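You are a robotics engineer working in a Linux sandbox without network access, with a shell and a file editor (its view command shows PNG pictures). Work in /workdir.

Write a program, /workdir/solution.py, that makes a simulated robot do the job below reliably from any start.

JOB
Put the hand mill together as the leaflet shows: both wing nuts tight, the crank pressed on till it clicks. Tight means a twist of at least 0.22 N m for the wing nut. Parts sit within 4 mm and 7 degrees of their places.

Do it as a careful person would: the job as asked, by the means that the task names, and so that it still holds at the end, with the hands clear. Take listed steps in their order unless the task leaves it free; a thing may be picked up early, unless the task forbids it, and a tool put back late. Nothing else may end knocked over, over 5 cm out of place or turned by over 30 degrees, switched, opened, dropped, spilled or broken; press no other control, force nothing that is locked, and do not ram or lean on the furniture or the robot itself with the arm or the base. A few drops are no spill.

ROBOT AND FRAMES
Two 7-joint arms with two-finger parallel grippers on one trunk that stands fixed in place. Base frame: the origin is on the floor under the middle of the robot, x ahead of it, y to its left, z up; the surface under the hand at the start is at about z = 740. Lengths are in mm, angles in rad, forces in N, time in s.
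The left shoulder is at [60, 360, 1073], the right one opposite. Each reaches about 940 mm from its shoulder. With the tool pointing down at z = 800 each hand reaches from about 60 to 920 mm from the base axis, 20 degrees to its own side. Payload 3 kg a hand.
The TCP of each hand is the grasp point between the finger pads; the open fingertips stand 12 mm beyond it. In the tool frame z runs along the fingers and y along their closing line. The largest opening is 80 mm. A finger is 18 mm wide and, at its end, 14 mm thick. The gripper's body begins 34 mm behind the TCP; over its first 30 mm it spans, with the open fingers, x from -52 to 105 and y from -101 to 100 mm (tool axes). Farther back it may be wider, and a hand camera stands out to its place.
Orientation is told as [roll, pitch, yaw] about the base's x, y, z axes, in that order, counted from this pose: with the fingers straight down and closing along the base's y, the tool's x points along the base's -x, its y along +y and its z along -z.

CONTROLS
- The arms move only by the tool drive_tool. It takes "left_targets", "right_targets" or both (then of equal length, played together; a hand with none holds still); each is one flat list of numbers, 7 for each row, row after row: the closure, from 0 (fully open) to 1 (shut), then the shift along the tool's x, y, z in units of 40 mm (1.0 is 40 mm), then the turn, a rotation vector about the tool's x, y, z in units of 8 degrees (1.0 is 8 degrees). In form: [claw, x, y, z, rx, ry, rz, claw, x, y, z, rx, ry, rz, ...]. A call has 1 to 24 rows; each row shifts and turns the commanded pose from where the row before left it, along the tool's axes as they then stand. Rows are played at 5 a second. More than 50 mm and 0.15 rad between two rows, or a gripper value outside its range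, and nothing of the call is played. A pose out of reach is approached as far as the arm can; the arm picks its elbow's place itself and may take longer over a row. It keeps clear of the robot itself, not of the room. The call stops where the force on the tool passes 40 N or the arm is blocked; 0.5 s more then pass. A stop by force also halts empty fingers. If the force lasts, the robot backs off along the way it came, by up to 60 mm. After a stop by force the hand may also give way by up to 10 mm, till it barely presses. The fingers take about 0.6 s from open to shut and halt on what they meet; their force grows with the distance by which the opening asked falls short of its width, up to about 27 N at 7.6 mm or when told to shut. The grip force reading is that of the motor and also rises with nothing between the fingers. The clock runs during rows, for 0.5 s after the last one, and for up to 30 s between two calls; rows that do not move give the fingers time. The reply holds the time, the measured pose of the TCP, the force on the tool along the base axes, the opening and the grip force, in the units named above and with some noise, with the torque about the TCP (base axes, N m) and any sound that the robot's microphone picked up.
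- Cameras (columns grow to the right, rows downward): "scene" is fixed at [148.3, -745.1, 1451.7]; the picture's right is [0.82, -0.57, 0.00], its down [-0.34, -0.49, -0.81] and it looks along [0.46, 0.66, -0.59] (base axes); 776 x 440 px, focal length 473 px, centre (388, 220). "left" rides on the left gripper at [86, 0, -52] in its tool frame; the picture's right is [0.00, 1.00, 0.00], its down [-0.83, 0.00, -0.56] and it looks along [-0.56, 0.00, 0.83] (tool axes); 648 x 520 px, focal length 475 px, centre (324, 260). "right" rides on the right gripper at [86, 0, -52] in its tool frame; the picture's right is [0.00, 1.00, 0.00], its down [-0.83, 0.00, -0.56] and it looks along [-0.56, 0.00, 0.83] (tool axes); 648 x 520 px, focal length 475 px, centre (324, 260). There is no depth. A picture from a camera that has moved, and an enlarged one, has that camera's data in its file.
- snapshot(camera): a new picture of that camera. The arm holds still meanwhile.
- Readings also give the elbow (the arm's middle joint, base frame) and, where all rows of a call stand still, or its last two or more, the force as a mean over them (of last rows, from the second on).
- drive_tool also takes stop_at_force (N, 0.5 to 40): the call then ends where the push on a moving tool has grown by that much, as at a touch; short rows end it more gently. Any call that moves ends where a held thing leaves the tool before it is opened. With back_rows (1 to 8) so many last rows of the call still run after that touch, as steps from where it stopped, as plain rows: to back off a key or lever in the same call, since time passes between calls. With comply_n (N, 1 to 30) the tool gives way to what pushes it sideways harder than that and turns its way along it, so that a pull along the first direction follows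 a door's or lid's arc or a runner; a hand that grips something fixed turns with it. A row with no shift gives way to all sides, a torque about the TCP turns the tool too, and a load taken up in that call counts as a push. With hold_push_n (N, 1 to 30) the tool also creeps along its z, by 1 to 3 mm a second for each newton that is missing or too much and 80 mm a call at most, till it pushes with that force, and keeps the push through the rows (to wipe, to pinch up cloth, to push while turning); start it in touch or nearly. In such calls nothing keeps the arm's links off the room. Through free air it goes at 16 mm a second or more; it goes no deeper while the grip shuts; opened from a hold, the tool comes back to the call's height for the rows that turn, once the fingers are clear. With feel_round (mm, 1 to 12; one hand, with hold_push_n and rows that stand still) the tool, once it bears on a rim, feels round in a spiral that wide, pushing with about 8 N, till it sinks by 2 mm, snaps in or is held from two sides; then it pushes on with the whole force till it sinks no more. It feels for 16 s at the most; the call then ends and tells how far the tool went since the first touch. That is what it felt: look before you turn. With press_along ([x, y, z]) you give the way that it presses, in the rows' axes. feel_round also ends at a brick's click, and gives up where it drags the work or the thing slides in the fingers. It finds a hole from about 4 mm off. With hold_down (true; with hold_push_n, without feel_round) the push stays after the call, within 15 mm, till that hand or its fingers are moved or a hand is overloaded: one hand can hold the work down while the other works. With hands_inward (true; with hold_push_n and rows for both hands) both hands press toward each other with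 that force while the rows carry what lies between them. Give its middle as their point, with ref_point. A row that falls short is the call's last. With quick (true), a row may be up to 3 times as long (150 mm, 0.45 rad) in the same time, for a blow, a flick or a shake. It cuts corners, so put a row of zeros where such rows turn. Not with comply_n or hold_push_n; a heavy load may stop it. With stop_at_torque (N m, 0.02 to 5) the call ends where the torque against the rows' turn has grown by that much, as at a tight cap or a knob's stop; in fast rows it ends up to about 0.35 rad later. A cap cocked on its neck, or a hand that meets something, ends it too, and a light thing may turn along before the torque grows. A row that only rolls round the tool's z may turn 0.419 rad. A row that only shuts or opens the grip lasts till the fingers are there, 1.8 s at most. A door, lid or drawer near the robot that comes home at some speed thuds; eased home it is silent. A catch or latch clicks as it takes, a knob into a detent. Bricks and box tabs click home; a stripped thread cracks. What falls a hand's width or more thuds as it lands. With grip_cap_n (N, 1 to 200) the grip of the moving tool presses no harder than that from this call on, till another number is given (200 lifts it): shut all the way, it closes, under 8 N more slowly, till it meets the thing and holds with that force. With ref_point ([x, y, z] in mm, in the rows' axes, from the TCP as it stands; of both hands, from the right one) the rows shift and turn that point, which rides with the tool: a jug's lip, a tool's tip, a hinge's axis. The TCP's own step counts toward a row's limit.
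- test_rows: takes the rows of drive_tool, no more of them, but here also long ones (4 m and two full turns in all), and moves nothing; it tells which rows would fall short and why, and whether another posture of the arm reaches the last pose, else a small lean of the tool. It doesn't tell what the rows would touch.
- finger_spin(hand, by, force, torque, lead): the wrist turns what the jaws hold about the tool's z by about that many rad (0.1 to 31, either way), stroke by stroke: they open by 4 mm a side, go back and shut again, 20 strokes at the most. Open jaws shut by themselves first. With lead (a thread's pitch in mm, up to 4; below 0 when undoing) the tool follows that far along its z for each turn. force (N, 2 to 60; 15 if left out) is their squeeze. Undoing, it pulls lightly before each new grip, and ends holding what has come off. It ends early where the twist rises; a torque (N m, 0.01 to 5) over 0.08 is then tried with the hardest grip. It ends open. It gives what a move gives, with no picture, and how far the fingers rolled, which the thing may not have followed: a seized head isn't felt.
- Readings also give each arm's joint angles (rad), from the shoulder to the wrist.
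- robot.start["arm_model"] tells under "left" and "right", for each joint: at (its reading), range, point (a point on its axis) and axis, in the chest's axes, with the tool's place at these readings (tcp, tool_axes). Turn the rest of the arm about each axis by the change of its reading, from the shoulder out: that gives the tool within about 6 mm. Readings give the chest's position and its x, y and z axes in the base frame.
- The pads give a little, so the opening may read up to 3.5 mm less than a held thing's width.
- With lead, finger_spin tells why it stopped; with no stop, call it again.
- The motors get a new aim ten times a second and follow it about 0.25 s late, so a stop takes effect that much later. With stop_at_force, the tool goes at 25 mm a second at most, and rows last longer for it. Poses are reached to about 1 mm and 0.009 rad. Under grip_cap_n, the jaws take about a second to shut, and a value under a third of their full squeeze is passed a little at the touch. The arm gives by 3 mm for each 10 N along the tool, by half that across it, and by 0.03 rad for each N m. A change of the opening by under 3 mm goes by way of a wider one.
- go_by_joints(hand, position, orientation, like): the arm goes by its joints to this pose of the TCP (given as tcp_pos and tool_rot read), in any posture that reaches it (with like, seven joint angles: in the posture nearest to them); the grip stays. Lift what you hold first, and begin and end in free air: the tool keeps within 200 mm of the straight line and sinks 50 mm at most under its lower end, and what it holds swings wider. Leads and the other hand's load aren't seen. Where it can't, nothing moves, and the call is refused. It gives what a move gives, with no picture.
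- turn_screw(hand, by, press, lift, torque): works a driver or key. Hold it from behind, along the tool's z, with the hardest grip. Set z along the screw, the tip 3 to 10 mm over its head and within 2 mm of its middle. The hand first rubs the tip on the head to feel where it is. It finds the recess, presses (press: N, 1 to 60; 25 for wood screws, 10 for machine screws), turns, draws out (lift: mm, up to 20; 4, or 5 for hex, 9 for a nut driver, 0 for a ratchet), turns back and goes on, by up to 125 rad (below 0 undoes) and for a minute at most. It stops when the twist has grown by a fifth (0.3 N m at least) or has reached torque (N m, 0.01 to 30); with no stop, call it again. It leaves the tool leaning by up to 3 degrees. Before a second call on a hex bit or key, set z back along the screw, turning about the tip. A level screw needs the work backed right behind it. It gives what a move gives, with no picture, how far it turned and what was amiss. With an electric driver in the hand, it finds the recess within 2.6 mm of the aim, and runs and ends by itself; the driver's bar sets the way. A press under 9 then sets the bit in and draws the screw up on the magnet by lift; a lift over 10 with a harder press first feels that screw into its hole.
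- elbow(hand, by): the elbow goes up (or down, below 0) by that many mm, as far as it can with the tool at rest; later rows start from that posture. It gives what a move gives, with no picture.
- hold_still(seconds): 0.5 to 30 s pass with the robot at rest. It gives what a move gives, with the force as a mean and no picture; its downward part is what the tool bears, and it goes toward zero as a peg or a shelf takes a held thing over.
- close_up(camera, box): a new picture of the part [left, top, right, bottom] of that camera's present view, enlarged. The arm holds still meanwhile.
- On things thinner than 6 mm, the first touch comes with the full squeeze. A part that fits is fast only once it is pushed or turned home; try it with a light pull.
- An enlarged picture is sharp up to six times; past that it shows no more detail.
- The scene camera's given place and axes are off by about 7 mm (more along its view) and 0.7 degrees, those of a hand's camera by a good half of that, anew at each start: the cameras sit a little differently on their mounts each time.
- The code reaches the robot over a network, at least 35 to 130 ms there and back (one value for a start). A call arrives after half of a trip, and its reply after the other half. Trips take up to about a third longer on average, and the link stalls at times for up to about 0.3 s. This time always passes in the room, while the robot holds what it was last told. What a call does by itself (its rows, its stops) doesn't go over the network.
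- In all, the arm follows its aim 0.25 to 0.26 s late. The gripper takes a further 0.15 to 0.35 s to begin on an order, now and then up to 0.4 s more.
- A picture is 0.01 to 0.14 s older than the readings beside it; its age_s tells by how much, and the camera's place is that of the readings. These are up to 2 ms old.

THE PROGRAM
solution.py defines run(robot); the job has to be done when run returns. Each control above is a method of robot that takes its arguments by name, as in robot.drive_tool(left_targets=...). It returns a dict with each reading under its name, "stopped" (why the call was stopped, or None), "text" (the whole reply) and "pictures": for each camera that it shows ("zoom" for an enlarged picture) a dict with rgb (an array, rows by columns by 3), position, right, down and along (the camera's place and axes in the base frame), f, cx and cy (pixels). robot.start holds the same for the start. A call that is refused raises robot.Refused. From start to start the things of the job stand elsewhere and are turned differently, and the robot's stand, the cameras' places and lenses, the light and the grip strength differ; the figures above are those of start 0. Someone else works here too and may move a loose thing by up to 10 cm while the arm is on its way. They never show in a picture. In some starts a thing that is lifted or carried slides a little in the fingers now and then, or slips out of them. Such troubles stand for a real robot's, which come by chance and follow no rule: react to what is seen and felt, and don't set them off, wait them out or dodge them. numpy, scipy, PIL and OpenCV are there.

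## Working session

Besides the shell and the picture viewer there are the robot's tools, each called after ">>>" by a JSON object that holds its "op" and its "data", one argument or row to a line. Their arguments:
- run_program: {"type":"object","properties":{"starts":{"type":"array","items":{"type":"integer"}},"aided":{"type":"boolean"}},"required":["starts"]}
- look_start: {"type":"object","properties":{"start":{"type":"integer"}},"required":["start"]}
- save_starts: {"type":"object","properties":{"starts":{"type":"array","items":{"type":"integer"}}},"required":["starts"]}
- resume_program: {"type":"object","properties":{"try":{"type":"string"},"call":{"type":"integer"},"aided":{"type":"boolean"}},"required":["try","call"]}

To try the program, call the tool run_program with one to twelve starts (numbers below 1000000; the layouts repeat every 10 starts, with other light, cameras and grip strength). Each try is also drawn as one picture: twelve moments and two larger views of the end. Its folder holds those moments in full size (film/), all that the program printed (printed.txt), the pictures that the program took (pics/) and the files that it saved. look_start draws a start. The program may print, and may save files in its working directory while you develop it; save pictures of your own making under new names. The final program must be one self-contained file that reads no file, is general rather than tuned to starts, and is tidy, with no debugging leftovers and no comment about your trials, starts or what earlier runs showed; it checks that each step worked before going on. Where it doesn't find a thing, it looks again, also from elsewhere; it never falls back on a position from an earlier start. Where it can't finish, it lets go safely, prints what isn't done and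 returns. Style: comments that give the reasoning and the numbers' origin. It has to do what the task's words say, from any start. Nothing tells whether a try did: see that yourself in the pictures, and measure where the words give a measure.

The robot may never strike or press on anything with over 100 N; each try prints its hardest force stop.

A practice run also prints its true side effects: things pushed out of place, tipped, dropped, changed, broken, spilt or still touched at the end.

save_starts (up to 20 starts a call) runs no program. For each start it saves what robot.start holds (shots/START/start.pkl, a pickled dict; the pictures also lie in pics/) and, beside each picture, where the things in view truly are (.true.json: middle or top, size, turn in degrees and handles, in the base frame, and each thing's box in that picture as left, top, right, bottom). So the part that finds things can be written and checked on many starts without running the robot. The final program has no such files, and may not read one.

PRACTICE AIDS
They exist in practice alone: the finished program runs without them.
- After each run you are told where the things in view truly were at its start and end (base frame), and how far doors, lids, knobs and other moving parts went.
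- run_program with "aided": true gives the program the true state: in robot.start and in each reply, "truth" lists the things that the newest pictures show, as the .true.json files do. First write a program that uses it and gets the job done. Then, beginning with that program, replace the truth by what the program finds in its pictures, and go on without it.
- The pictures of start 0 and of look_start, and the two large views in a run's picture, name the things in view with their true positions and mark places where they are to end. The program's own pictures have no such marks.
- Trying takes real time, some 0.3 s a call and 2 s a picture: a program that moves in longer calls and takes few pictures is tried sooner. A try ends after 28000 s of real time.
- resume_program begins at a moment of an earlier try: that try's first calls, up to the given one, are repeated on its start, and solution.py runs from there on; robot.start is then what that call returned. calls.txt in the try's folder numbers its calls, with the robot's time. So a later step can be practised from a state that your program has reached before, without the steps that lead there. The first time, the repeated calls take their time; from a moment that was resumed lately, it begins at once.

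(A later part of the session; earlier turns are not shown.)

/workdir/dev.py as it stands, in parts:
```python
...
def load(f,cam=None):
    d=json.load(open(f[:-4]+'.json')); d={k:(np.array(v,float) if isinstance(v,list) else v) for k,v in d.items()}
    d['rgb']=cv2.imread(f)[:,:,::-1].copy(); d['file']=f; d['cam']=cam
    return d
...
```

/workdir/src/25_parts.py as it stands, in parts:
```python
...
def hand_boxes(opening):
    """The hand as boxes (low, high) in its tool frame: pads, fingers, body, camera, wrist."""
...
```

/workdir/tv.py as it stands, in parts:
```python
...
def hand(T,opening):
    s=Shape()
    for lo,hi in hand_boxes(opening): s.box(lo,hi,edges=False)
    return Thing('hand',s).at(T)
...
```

View /workdir/start0/pics/000_scene.png

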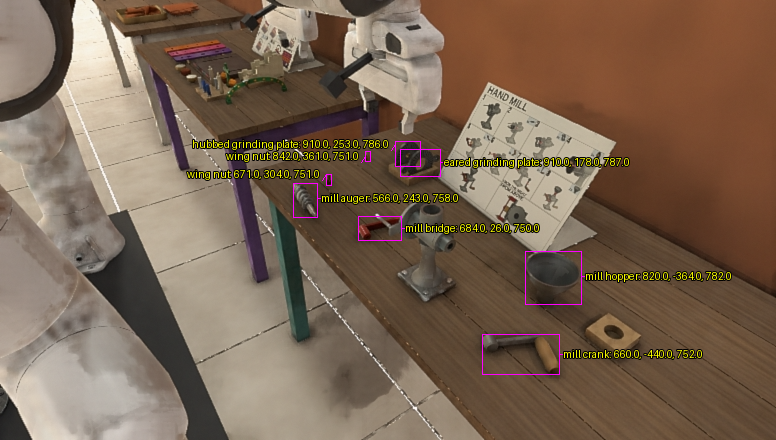

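```bash
cd /workdir; python3 - <<'E'
import re
s=open('tv.py').read()
s=s.replace("for lo,hi in hand_boxes(opening): s.box","for lo,hi in hand_boxes(opening)[:4]: s.box")
open('tv.py','w').write(s)
E
python3 tv.py 1 6 9; cat shots/0/pics/000_scene.true.json | head -c 3000; cat mont.py
```

```text
1: mill 0.75/0.81 [ 643. -132.] 0s; leaflet 0.45/0.86 [ 951. -136.] 0s; hopper 0.90/0.66 d9 0s; crank 0.79/0.79 d10 1s; block 0.46/0.78 [ 831. -516.] 0s; leaflet none; auger 0.80/0.71 d1 1s; bridge 0.69/0.80 d4 0s; hubbed 0.76/0.78 d2 1s; eared 0.69/0.67 d2 0s; nut 0.74/0.78 d3 0s; nut none;
6: mill 0.69/0.82 [698. -88.] 0s; leaflet 0.54/0.87 [ 982. -233.] 0s; hopper 0.62/0.67 d7 0s; crank 0.79/0.74 d6 2s; block 0.46/0.78 [ 889. -466.] 0s; leaflet none; auger 0.80/0.77 d9 1s; bridge 0.32/0.82 d7 0s; hubbed 0.65/0.69 d9 2s; eared 0.72/0.68 d8 0s; nut 0.83/0.76 d8 0s; nut 0.79/0.83 d6 0s;
9: mill 0.60/0.84 [647.  70.] 0s; leaflet 0.32/0.35 [933. 107.] 0s; hopper 0.92/0.75 d2 0s; crank 0.51/0.79 d3 1s; block 0.58/0.85 [ 837. -310.] 0s; leaflet none; auger 0.77/0.72 d7 0s; bridge 0.87/0.76 d4 0s; hubbed 0.59/0.80 d8 1s; eared 0.69/0.75 d10 0s; nut 0.76/0.74 d5 0s; nut 0.69/0.67 d6 0s;
{"time_s": 0.0, "things": [{"name": "mill auger", "centre": [566.0, 243.0, 758.0], "size": [36.0, 36.0, 166.0], "yaw": -13.0, "tilt": 90, "foot_top_z": [740.0, 776.0], "box": [293, 183, 317, 217]}, {"name": "eared grinding plate", "centre": [910.0, 178.0, 787.0], "size": [87.0, 142.0, 7.0], "yaw": 0.0, "tilt": 90, "foot_top_z": [744.0, 831.0], "box": [400, 149, 440, 176]}, {"name": "hubbed grinding plate", "centre": [910.0, 253.0, 786.0], "size": [85.0, 85.0, 28.0], "yaw": 121.0, "tilt": 90, "foot_top_z": [744.0, 829.0], "box": [395, 141, 420, 166]}, {"name": "mill bridge", "centre": [684.0, 26.0, 750.0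], "size": [19.0, 139.0, 43.0], "yaw": 73.0, "tilt": 90, "foot_top_z": [740.0, 759.0], "box": [358, 216, 401, 240]}, {"name": "mill hopper", "centre": [820.0, -364.0, 782.0], "size": [104.0, 104.0, 85.0], "yaw": 80.0, "tilt": 0, "foot_top_z": [740.0, 825.0], "box": [525, 251, 581, 304]}, {"name": "wing nut", "centre": [842.0, 361.0, 751.0], "size": [36.0, 15.0, 22.0], "yaw": -107.0, "tilt": 0, "foot_top_z": [740.0, 762.0], "box": [365, 151, 370, 161]}, {"name": "wing nut", "centre": [671.0, 304.0, 751.0], "size": [36.0, 15.0, 22.0], "yaw": -131.0, "tilt": 0, "foot_top_z": [740.0, 762.0], "box": [326, 174, 331, 185]}, {"name": "mill crank", "centre": [660.0, -440.0, 752.0], "size": [120.0, 26.0, 85.0], "yaw": 153.0, "tilt": 90, "foot_top_z": [739.0, 766.0], "box": [482, 334, 559, 374]}]}import sys,cv2,numpy as np
def mont(files,out,cols=3,w=None):
    ims=[cv2.imread(f) if isinstance(f,str) else f for f in files]
    if w: ims=[cv2.resize(i,(w,int(i.shape[0]*w/i.shape[1])),interpolation=cv2.INTER_AREA if w<i.shape[1] else cv2.INTER_CUBIC) for i in ims]
    H=max(i.shape[0] for i in ims);W=max(i.shape[1] for i in ims)
    rows=(len(ims)+cols-1)//cols
    M=np.zeros((rows*H,cols*W,3),np.uint8)
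    for k,i in enumerate(ims):
        M[k//cols*H:k//cols*H+i.shape[0],k%cols*W:k%cols*W+i.shape[1]]=i
        if isinstance(files[k],str):
            cv2.putText(M,'/'.join(files[k].split('/')[-3::2]),(k%cols*W+3,k//cols*H+14),0,0.45,(0,255,255),1)
    cv2.imwrite(out,M)
if __name__=='__main__':
    mont(sys.argv[4:],sys.argv[1],int(sys.argv[2]),int(sys.argv[3]) or None)
```

View /workdir/v/a.png

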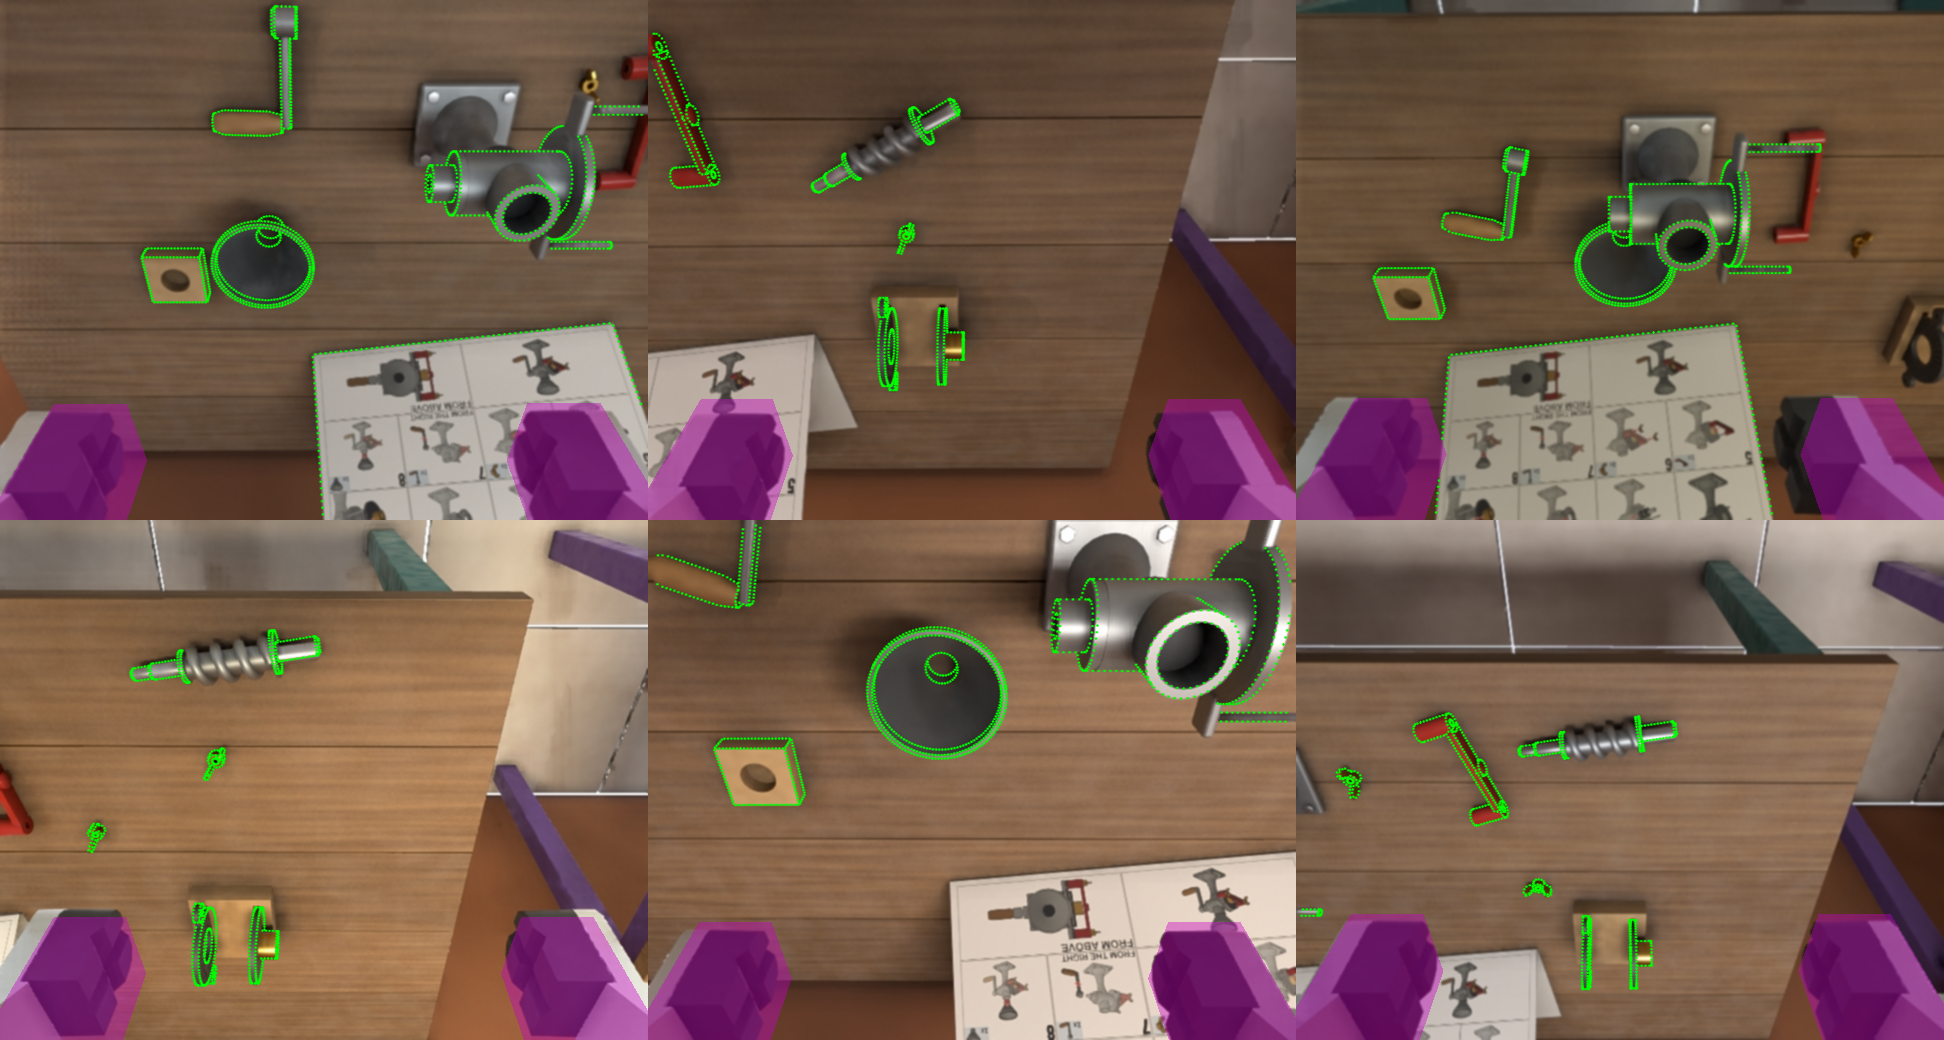

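```bash
cd /workdir; python3 - <<'E'
import json
for s in range(10):
    T=json.load(open(f'shots/{s}/pics/000_scene.true.json'))['things']
    for c in ('left','right'):
        for t in json.load(open(f'shots/{s}/pics/000_{c}.true.json'))['things']:
            if not any(u['centre']==t['centre'] for u in T): T.append(t)
    print(s,'; '.join(f"{t['name'].replace('mill ','').replace(' grinding plate','').replace('wing ','')} {int(t['centre'][0])},{int(t['centre'][1])} y{int(t['yaw'])}" for t in T))
E
```

```text
0 auger 566,243 y-13; eared 910,178 y0; hubbed 910,253 y121; bridge 684,26 y73; hopper 820,-364 y80; nut 842,361 y-107; nut 671,304 y-131; crank 660,-440 y153
1 auger 680,192 y24; eared 910,178 y0; hubbed 910,253 y121; bridge 648,-4 y90; hopper 775,-390 y115; nut 780,205 y-25; nut 606,-60 y26; crank 596,-394 y179
2 auger 611,302 y-32; eared 910,278 y0; hubbed 910,353 y121; bridge 746,64 y96; hopper 809,-251 y15; nut 717,133 y10; nut 593,109 y-99; crank 589,-306 y177
3 auger 570,293 y-6; eared 910,278 y0; hubbed 910,353 y121; bridge 745,165 y80; hopper 735,-197 y38; nut 680,86 y167; nut 794,376 y69; crank 694,-396 y162
4 auger 609,233 y0; eared 910,178 y0; hubbed 910,253 y121; bridge 629,-1 y81; hopper 653,-335 y161; nut 658,82 y-88; nut 739,298 y163; crank 668,-486 y-177
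5 auger 583,255 y20; eared 910,228 y0; hubbed 910,303 y121; bridge 708,74 y113; hopper 786,-242 y-42; nut 814,347 y79; nut 685,336 y153; crank 606,-380 y-153
6 auger 610,287 y3; eared 960,228 y0; hubbed 960,303 y121; bridge 740,26 y90; hopper 796,-176 y39; nut 814,117 y159; nut 715,265 y-33; crank 740,-338 y166
7 auger 596,328 y2; eared 910,278 y0; hubbed 910,353 y121; bridge 731,166 y80; hopper 745,-209 y-20; nut 767,403 y-113; nut 586,60 y-116; crank 693,-398 y148
8 auger 678,280 y-6; eared 910,228 y0; hubbed 910,303 y121; bridge 622,72 y84; hopper 813,-296 y100; nut 794,122 y151; nut 782,301 y12; crank 631,-345 y173
9 auger 591,399 y4; eared 910,378 y0; hubbed 910,453 y121; bridge 633,252 y104; hopper 722,-117 y-27; nut 646,119 y12; nut 820,315 y-98; crank 609,-293 y160
```

```bash
cd /workdir; ls runs/015_start0 runs/020_start0; for r in 013 015 016; do echo == $r; grep -n "" runs/${r}_start0/printed.txt | cut -c1-210 | tail -n 14; done; grep -h -i "slip\|left the\|leaves" runs/*/printed.txt runs/*/calls.txt | cut -c1-260 | head -5
```

```text
runs/015_start0:
calls.txt
film
film.png
pics
printed.txt
solution.py

runs/020_start0:
calls.txt
film
film.png
pics
printed.txt
solution.py
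== 013
28:[ 0.   -0.01  1.19] tight 339.8 [ -0.4 -10.5  -0.1] F [ 2.5 -3.1 -0.5] T [-0.02  0.09  0.  ] w 13.0 q [-0.03  0.83  0.52  1.87  1.71  1.08 -1.61] None []
29:[ 0.   -0.01  1.24] tight 342.5 [ -0.4 -10.5  -0.1] F [ 0.1 -1.2 -0.2] T [ 0.    0.1  -0.08] w 13.0 q [-0.03  0.83  0.52  1.87  1.71  1.08 -1.66] None []
30:[ 0.   -0.01  1.28] tight 344.4 [ -0.3 -10.5  -0.1] F [-0.1 -0.3  0.5] T [ 0.11  0.1  -0.03] w 13.0 q [-0.03  0.83  0.52  1.87  1.71  1.08 -1.69] None []
31:[-0.   -0.01  1.32] tight 346.4 [ -0.3 -10.5   0. ] F [-0.1 -0.2  0.2] T [-0.03  0.12 -0.02] w 13.2 q [-0.03  0.83  0.52  1.87  1.71  1.08 -1.73] None []
32:[ 0.   -0.01  1.36] tight 348.3 [ -0.2 -10.5   0. ] F [ 0.2 -0.3  0.1] T [ 0.07  0.14 -0.01] w 13.2 q [-0.03  0.83  0.52  1.87  1.71  1.09 -1.77] None []
33:[-0.  -0.   1.4] tight 350.2 [ -0.2 -10.5   0. ] F [ 0.2 -0.6  0. ] T [ 0.11  0.16 -0.05] w 13.2 q [-0.03  0.82  0.52  1.87  1.71  1.08 -1.81] None []
34:[-0.   -0.01  1.43] tight 352.1 [ -0.2 -10.5   0. ] F [ 0.3 -0.8  0.2] T [ 0.    0.2  -0.06] w 13.2 q [-0.02  0.82  0.51  1.87  1.71  1.08 -1.85] None []
35:[-0.   -0.01  1.47] tight 354.1 [ -0.2 -10.5   0. ] F [-0.6  0.2 -0.7] T [0.05 0.17 0.04] w 13.2 q [-0.02  0.82  0.51  1.87  1.71  1.09 -1.89] None []
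36:[-0.   -0.01  1.52] tight 356.0 [ -0.1 -10.5   0. ] F [ 0.3 -0.8 -0.5] T [ 0.1   0.18 -0.06] w 13.2 q [-0.02  0.82  0.51  1.87  1.71  1.09 -1.93] None []
37:[-0.   -0.01  1.55] tight 358.0 [ -0.1 -10.4   0. ] F [ 3.1 -2.6  0.6] T [ 0.06  0.2  -0.06] w 13.2 q [-0.02  0.82  0.51  1.87  1.72  1.08 -1.97] None []
38:[-0.   -0.    1.59] tight 359.9 [ -0.1 -10.4   0. ] F [ 2.9 -1.9  0. ] T [ 0.16  0.17 -0.01] w 13.2 q [-0.02  0.82  0.51  1.87  1.71  1.09 -2.  ] None []
39:[-0.01 -0.01  1.63] tight 361.8 [ -0.1 -10.4   0.1] F [ 3.6 -2.  -0.5] T [ 0.09  0.17 -0.07] w 13.2 q [-0.02  0.82  0.51  1.87  1.71  1.09 -2.05] None []
40:[-0.   -0.01  1.67] tight 363.7 [  0.  -10.4   0.1] F [ 0.2 -0.6 -0.2] T [0.08 0.25 0.17] w 13.7 q [-0.02  0.82  0.51  1.87  1.71  1.09 -2.08] None []
41:   TRUTH [([590.0, -74.0, 880.0], -180.0, 90)]
== 015
1:obs 371.5 [ 560.6 -149.5 1122. ] F [ 0.2 -0.1  0.9] T [-0.03  0.03 -0.01] w 50.4 q [ 0.55  0.45  0.32  1.38 -0.15  1.2   0.04] None []
2:hop 374.3 [ 771.3 -322.  1027.5] F [-0.3 -0.3  1. ] T [-0.01 -0.02 -0.01] w 80.4 q [ 0.07  1.01 -0.19  0.59  0.31  1.9  -0.69] None []
3:hop 375.9 [ 775.  -409.8  994. ] F [-0.3 -0.3  0.1] T [ 0.04 -0.02  0.02] w 80.4 q [ 0.21  0.68 -0.38  1.3   0.17  1.26 -0.95] None []
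4:hop 380.4 [ 734.4 -305.8  977.1] F [ 0.  -0.6  0.1] T [ 0.03 -0.01 -0.01] w 80.4 q [-0.18  0.45  0.31  1.73 -0.26  0.9   0.85] None []
5:grip 392.3 [ 702.7 -464.   753.7] F [ 0.3  0.4 -0.7] T [0.   0.03 0.02] w 23.5 q [-0.56  0.86  0.42  1.74 -0.54  0.65 -0.94] None []
6:lift 396.1 [ 700.9 -464.5  881.9] F [-0.5  0.  -0.6] T [-0.03 -0.07 -0.03] w 23.5 q [-0.64  0.61  0.53  1.81 -0.4   0.83 -1.01] None []
7:pre 398.8 [  95.8 -190.     1. ] F [ 0.2  0.4 -0.7] T [-0.02 -0.03 -0.02] w 23.5 q [-0.46  0.75  0.62  1.62 -0.52  0.93 -1.23] None []
== 016
2:push 405.0 [  96.  -175.3   -0.2] F [0.3 0.6 0. ] T [-0.02  0.    0.  ] w 0.0 q [-0.42  0.75  0.6   1.62 -0.49  0.93 -1.22] None []
3:push 406.4 [  95.8 -173.4    0.9] F [-0.4  0.5  0.4] T [-0.04 -0.02  0.01] w 0.0 q [-0.42  0.75  0.6   1.62 -0.49  0.93 -1.21] None []
4:push 407.8 [  95.9 -171.2    0.6] F [ 0.   0.1 -0.1] T [-0.02 -0.02 -0.02] w 0.0 q [-0.41  0.75  0.6   1.62 -0.49  0.93 -1.21] None []
5:push 409.2 [  95.2 -168.     0.6] F [-1.6  0.3  0.2] T [ 0.02  0.03 -0.01] w 0.0 q [-0.41  0.75  0.6   1.62 -0.49  0.93 -1.21] None []
6:push 410.5 [  95.8 -165.7    0.6] F [-0.9  0.  -0.1] T [ 0.02  0.   -0.01] w 0.0 q [-0.41  0.75  0.6   1.62 -0.49  0.93 -1.2 ] None []
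7:push 411.9 [  95.2 -163.2    0.6] F [-0.1  0.2 -0.8] T [ 0.01 -0.03  0.02] w 0.0 q [-0.4   0.75  0.6   1.62 -0.49  0.93 -1.2 ] None []
8:push 413.3 [  95.5 -160.6    0.6] F [-0.2  0.  -0.2] T [0.03 0.   0.  ] w 0.0 q [-0.4   0.75  0.6   1.62 -0.49  0.93 -1.2 ] None []
9:push 414.7 [  95.5 -157.7    0.3] F [ 0.   0.5 -0.1] T [-0.02  0.    0.  ] w 0.0 q [-0.39  0.75  0.6   1.62 -0.49  0.93 -1.19] None []
10:push 416.1 [  96.1 -155.6    1.2] F [-0.8  0.6 -0.6] T [-0.02 -0.02 -0.01] w 0.0 q [-0.39  0.75  0.6   1.61 -0.49  0.93 -1.19] None []
11:push 417.5 [  95.3 -153.6    1.4] F [0.4 0.1 0.4] T [-0.02 -0.02  0.  ] w 0.0 q [-0.39  0.75  0.6   1.61 -0.49  0.93 -1.19] None []
12:push 418.8 [  94.8 -150.3    0.6] F [-0.7  0.3  0.3] T [-0.01  0.01  0.03] w 0.0 q [-0.38  0.75  0.6   1.62 -0.49  0.93 -1.18] None []
13:push 420.2 [  95.3 -147.7    1.4] F [-0.6 -1.3 -0.7] T [-0.01 -0.02  0.02] w 0.0 q [-0.38  0.75  0.6   1.61 -0.49  0.93 -1.18] None []
14:push 421.6 [  94.8 -145.2    1.4] F [-0.6  0.8 -0.5] T [0.02 0.   0.  ] w 0.0 q [-0.38  0.75  0.6   1.61 -0.49  0.93 -1.17] None []
15:   TRUTH [([650.0, -179.0, 879.0], 174.0, 90), ([650.0, -101.0, 879.0], -2.0, 90), ([820.0, -364.0, 782.0], 80.0, 0), ([642.0, -434.0, 752.0], 141.0, 90)]
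```

```bash
cd /workdir; for r in 013 014; do echo == $r; sed -n '/^def run/,$p' runs/${r}_start0/solution.py; done; cut -c1-200 runs/014_start0/printed.txt | head -30; cut -c1-150 runs/013_start0/printed.txt | head -27
```

```text
== 013
def run(robot):
    L,Rr=arms(robot); L.closure=1; P=M+vec(-60,60+14,0)
    L.shift(Y*2,step=1,stop_at_force=4); brief(L,'pull',P)
    for i in range(16):
        L.jaws(48); L.roll(-np.pi); 
        T=L.tool; T[0,3],T[2,3]=P[0],P[2]; L.settle(T,near=0.7)
        L.jaws(0); brief(L,'grip',P); T0=L.tool
        ok=L.play([vec(0,0,0.5/16,0,0,np.pi/16)]*16,stop_at_torque=0.12); brief(L,'turn',P)
        if not ok: break
    print('turned',turn_vector((inverse(T0)@L.tool)[:3,:3]))
    for i in range(14):
        L.roll(0.04); L.note(robot.hold_still(seconds=0.6)); print(turn_vector((inverse(T0)@L.tool)[:3,:3]),end=' '); brief(L,'tight',P)
        if L.reading('torque')[1]>0.4: break
    zoom_at(Rr,P-Y*10,25);zoom_at(L,L.place-Y*14,25); tr(robot,'nut','left')
== 014
def run(robot):
    L,Rr=arms(robot); L.closure=1; P=M+vec(-60,45,0)
    L.jaws(50); T=L.tool; zoom_at(L,P+Y*10,30)
    T=T@nudge(vec(0,0,0,0,0,-np.pi/2)); L.roll(-np.pi/2); T[:3,3]=P+Y*21; L.settle(T); zoom_at(L,P+Y*10,30)
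    L.jaws(0); brief(L,'grip',P); T0=L.tool; zoom_at(L,P+Y*10,30)
    for i in range(36):
        L.play([vec(0,0,0,0,0,0.05)]+[np.zeros(6)]*2); t=[L.reading('torque')[1]]
        L.play([np.zeros(6)]); t.append(L.reading('torque')[1])
        print('%.2f'%turn_vector((inverse(T0)@L.tool)[:3,:3])[2],t,L.opening,[l for l in L.readings['text'].split('\n') if not l.startswith(('left','right','chest','time_s','hardest','stops so'))])
        if i%6==5: zoom_at(L,P+Y*10,30)
        if t[0]>1.2: break
grip 372.3 [ 0.2 20.4 -0.2] F [ 0.2 -0.7  1. ] T [ 0.02 -0.07 -0.01] w 31.9 q [-0.07  0.84  0.56  1.87  1.69  1.06 -0.53] None []
0.04 [np.float64(0.02), np.float64(-0.03)] 13.2 []
0.09 [np.float64(0.08), np.float64(0.07)] 13.3 []
0.14 [np.float64(0.11), np.float64(0.04)] 13.3 []
0.19 [np.float64(0.11), np.float64(0.11)] 13.3 []
0.24 [np.float64(0.09), np.float64(0.12)] 13.3 []
0.29 [np.float64(0.09), np.float64(0.07)] 13.4 []
0.34 [np.float64(0.06), np.float64(0.07)] 12.9 []
0.39 [np.float64(0.08), np.float64(0.09)] 13.0 []
0.44 [np.float64(0.04), np.float64(0.1)] 13.7 []
0.49 [np.float64(0.03), np.float64(0.04)] 13.8 []
0.54 [np.float64(0.02), np.float64(0.04)] 14.0 []
0.59 [np.float64(-0.01), np.float64(-0.01)] 14.0 []
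0.64 [np.float64(0.01), np.float64(0.0)] 13.5 []
0.69 [np.float64(-0.03), np.float64(-0.05)] 13.4 []
0.74 [np.float64(-0.08), np.float64(-0.05)] 13.4 []
0.79 [np.float64(-0.09), np.float64(-0.06)] 13.4 []
0.84 [np.float64(-0.13), np.float64(-0.11)] 13.1 []
0.89 [np.float64(0.02), np.float64(-0.07)] 13.0 []
0.94 [np.float64(-0.02), np.float64(0.02)] 13.0 []
0.99 [np.float64(0.09), np.float64(0.08)] 13.1 []
1.04 [np.float64(0.14), np.float64(0.11)] 13.1 []
1.08 [np.float64(0.16), np.float64(0.1)] 13.1 []
1.14 [np.float64(0.15), np.float64(0.16)] 13.2 []
1.18 [np.float64(0.18), np.float64(0.13)] 13.2 []
1.23 [np.float64(0.19), np.float64(0.12)] 13.2 []
1.29 [np.float64(0.18), np.float64(0.16)] 13.2 []
1.34 [np.float64(0.23), np.float64(0.16)] 13.3 []
1.39 [np.float64(0.23), np.float64(0.17)] 12.9 []
1.43 [np.float64(0.19), np.float64(0.2)] 12.9 []
pull 215.7 [  0.1 -10.1   0. ] F [ 0.9  0.7 -1.7] T [ 0.   -0.07  0.02] w 14.2 q [ 0.07  0.79  0.4   1.87  1.76  1.16 -3.58] stopped in row 2 (left ha
grip 220.7 [ 0.  -9.8  0. ] F [-0.5 -0.2  0.1] T [-0.04  0.02 -0.01] w 14.1 q [-0.04  0.83  0.53  1.87  1.7   1.08 -0.45] None []
turn 224.5 [  0.2 -10.3  -0.1] F [ 0.5 -0.6  0.8] T [-0.06 -0.02  0.03] w 14.1 q [ 0.06  0.79  0.41  1.87  1.76  1.15 -3.58] None []
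grip 229.7 [  0.1 -11.3  -0.1] F [ 0.   0.6 -0.4] T [-0.02  0.02 -0.04] w 14.1 q [-0.04  0.84  0.53  1.86  1.7   1.08 -0.44] None []
turn 233.4 [ -0.3 -11.8   0.3] F [-2.2 -1.8  0.2] T [-0.05  0.02  0.03] w 14.0 q [ 0.06  0.8   0.41  1.87  1.76  1.15 -3.57] None []
grip 238.4 [  0.  -10.7  -0.3] F [ 0.1  0.7 -0.6] T [ 0.07  0.01 -0.01] w 14.4 q [-0.04  0.83  0.53  1.87  1.7   1.08 -0.45] None []
turn 242.2 [  0.  -11.2   0.1] F [-1.8 -1.4  0.5] T [-0.03  0.04  0.04] w 14.3 q [ 0.06  0.8   0.41  1.87  1.76  1.15 -3.58] None []
grip 247.2 [  0.3 -10.4  -0.2] F [ 1.2 -0.8  0.6] T [0. 0. 0.] w 14.0 q [-0.04  0.84  0.54  1.87  1.7   1.08 -0.45] None []
turn 250.9 [ -0.1 -10.8   0.2] F [-2.3 -2.8 -0.4] T [-0.02 -0.05  0.02] w 14.0 q [ 0.05  0.8   0.42  1.87  1.75  1.15 -3.57] None []
grip 260.2 [  0.2 -10.7  -0.3] F [1.9 0.3 0.8] T [ 0.02 -0.02  0.02] w 14.3 q [-0.05  0.84  0.54  1.87  1.7   1.08 -0.44] None []
turn 264.0 [ -0.2 -11.3   0.2] F [ 3.2 -2.   3.2] T [ 0.08  0.03 -0.01] w 14.2 q [ 0.06  0.8   0.41  1.87  1.76  1.15 -3.57] None []
grip 270.8 [  0.3 -11.5  -0.3] F [-0.2 -0.4  0.3] T [-0.01  0.02  0.  ] w 14.0 q [-0.04  0.84  0.54  1.87  1.7   1.07 -0.44] None []
turn 274.7 [ -0.1 -11.9   0.1] F [ 0.7 -3.9  0.4] T [-0.07 -0.04 -0.01] w 14.0 q [ 0.06  0.8   0.42  1.87  1.76  1.15 -3.58] None []
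grip 281.5 [ -0.1 -10.7  -0.1] F [-0.1  0.  -1.5] T [ 0.02  0.   -0.03] w 14.0 q [-0.05  0.84  0.54  1.87  1.7   1.07 -0.43] None []
turn 285.2 [ -0.3 -11.    0. ] F [1.6 1.9 0.6] T [ 0.03 -0.05  0.07] w 13.9 q [ 0.05  0.8   0.42  1.87  1.76  1.14 -3.56] None []
grip 290.4 [  0.  -10.4   0.1] F [-0.2  0.   0.1] T [ 0.04  0.   -0.01] w 13.4 q [-0.05  0.84  0.54  1.87  1.7   1.07 -0.43] None []
turn 294.2 [ -1.  -11.    0.7] F [-2.7  2.9  2.3] T [ 0.05  0.01 -0.03] w 13.4 q [ 0.05  0.8   0.43  1.87  1.76  1.15 -3.57] None []
grip 299.6 [  0.  -10.7  -0.2] F [-1.1  1.   0.6] T [-0.03  0.04  0.03] w 13.1 q [-0.05  0.84  0.54  1.87  1.7   1.07 -0.43] None []
turn 303.5 [ -0.1 -11.2  -0.1] F [ 0.2 -0.4 -0.4] T [0.03 0.01 0.  ] w 13.1 q [ 0.05  0.8   0.43  1.87  1.76  1.14 -3.56] None []
grip 312.9 [ 0.4 -9.6 -0.6] F [ 1.9 -0.3  2.7] T [-0.02  0.03  0.06] w 13.1 q [-0.05  0.84  0.54  1.87  1.7   1.07 -0.42] None []
turn 316.6 [ -0.4 -10.4   0.3] F [ 3.  -1.7  1.1] T [ 0.06 -0.05 -0.02] w 13.1 q [ 0.04  0.8   0.44  1.87  1.75  1.13 -3.56] None []
grip 324.8 [ -0.2 -10.2   0.3] F [ 0.2 -0.5  0.9] T [ 0.04 -0.01  0.01] w 13.1 q [-0.05  0.84  0.55  1.87  1.69  1.06 -0.41] None []
turn 328.6 [  0.1 -10.6   0.1] F [ 3.6 -2.9 -0.7] T [-0.02  0.04  0.  ] w 13.1 q [ 0.04  0.8   0.44  1.87  1.75  1.13 -3.55] None []
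grip 334.0 [ -0.5 -10.4   0.5] F [0.4 0.1 0.6] T [0.03 0.   0.02] w 12.9 q [-0.06  0.84  0.55  1.87  1.69  1.07 -0.41] None []
turn 336.0 [ -0.2 -10.6   0. ] F [ 0.8 -1.3 -0.3] T [-0.08 -0.04 -0.03] w 12.9 q [-0.03  0.83  0.52  1.87  1.71  1.08 -1.53] stopped in row 7 (left ha
turned [-0.   -0.    1.12]
[ 0.   -0.01  1.15] tight 337.9 [ -0.3 -10.5  -0.1] F [ 3.1 -1.4  0.8] T [-0.02  0.09  0.04] w 12.9 q [-0.03  0.83  0.52  1.87  1.71  1.08 -1.57] None
```

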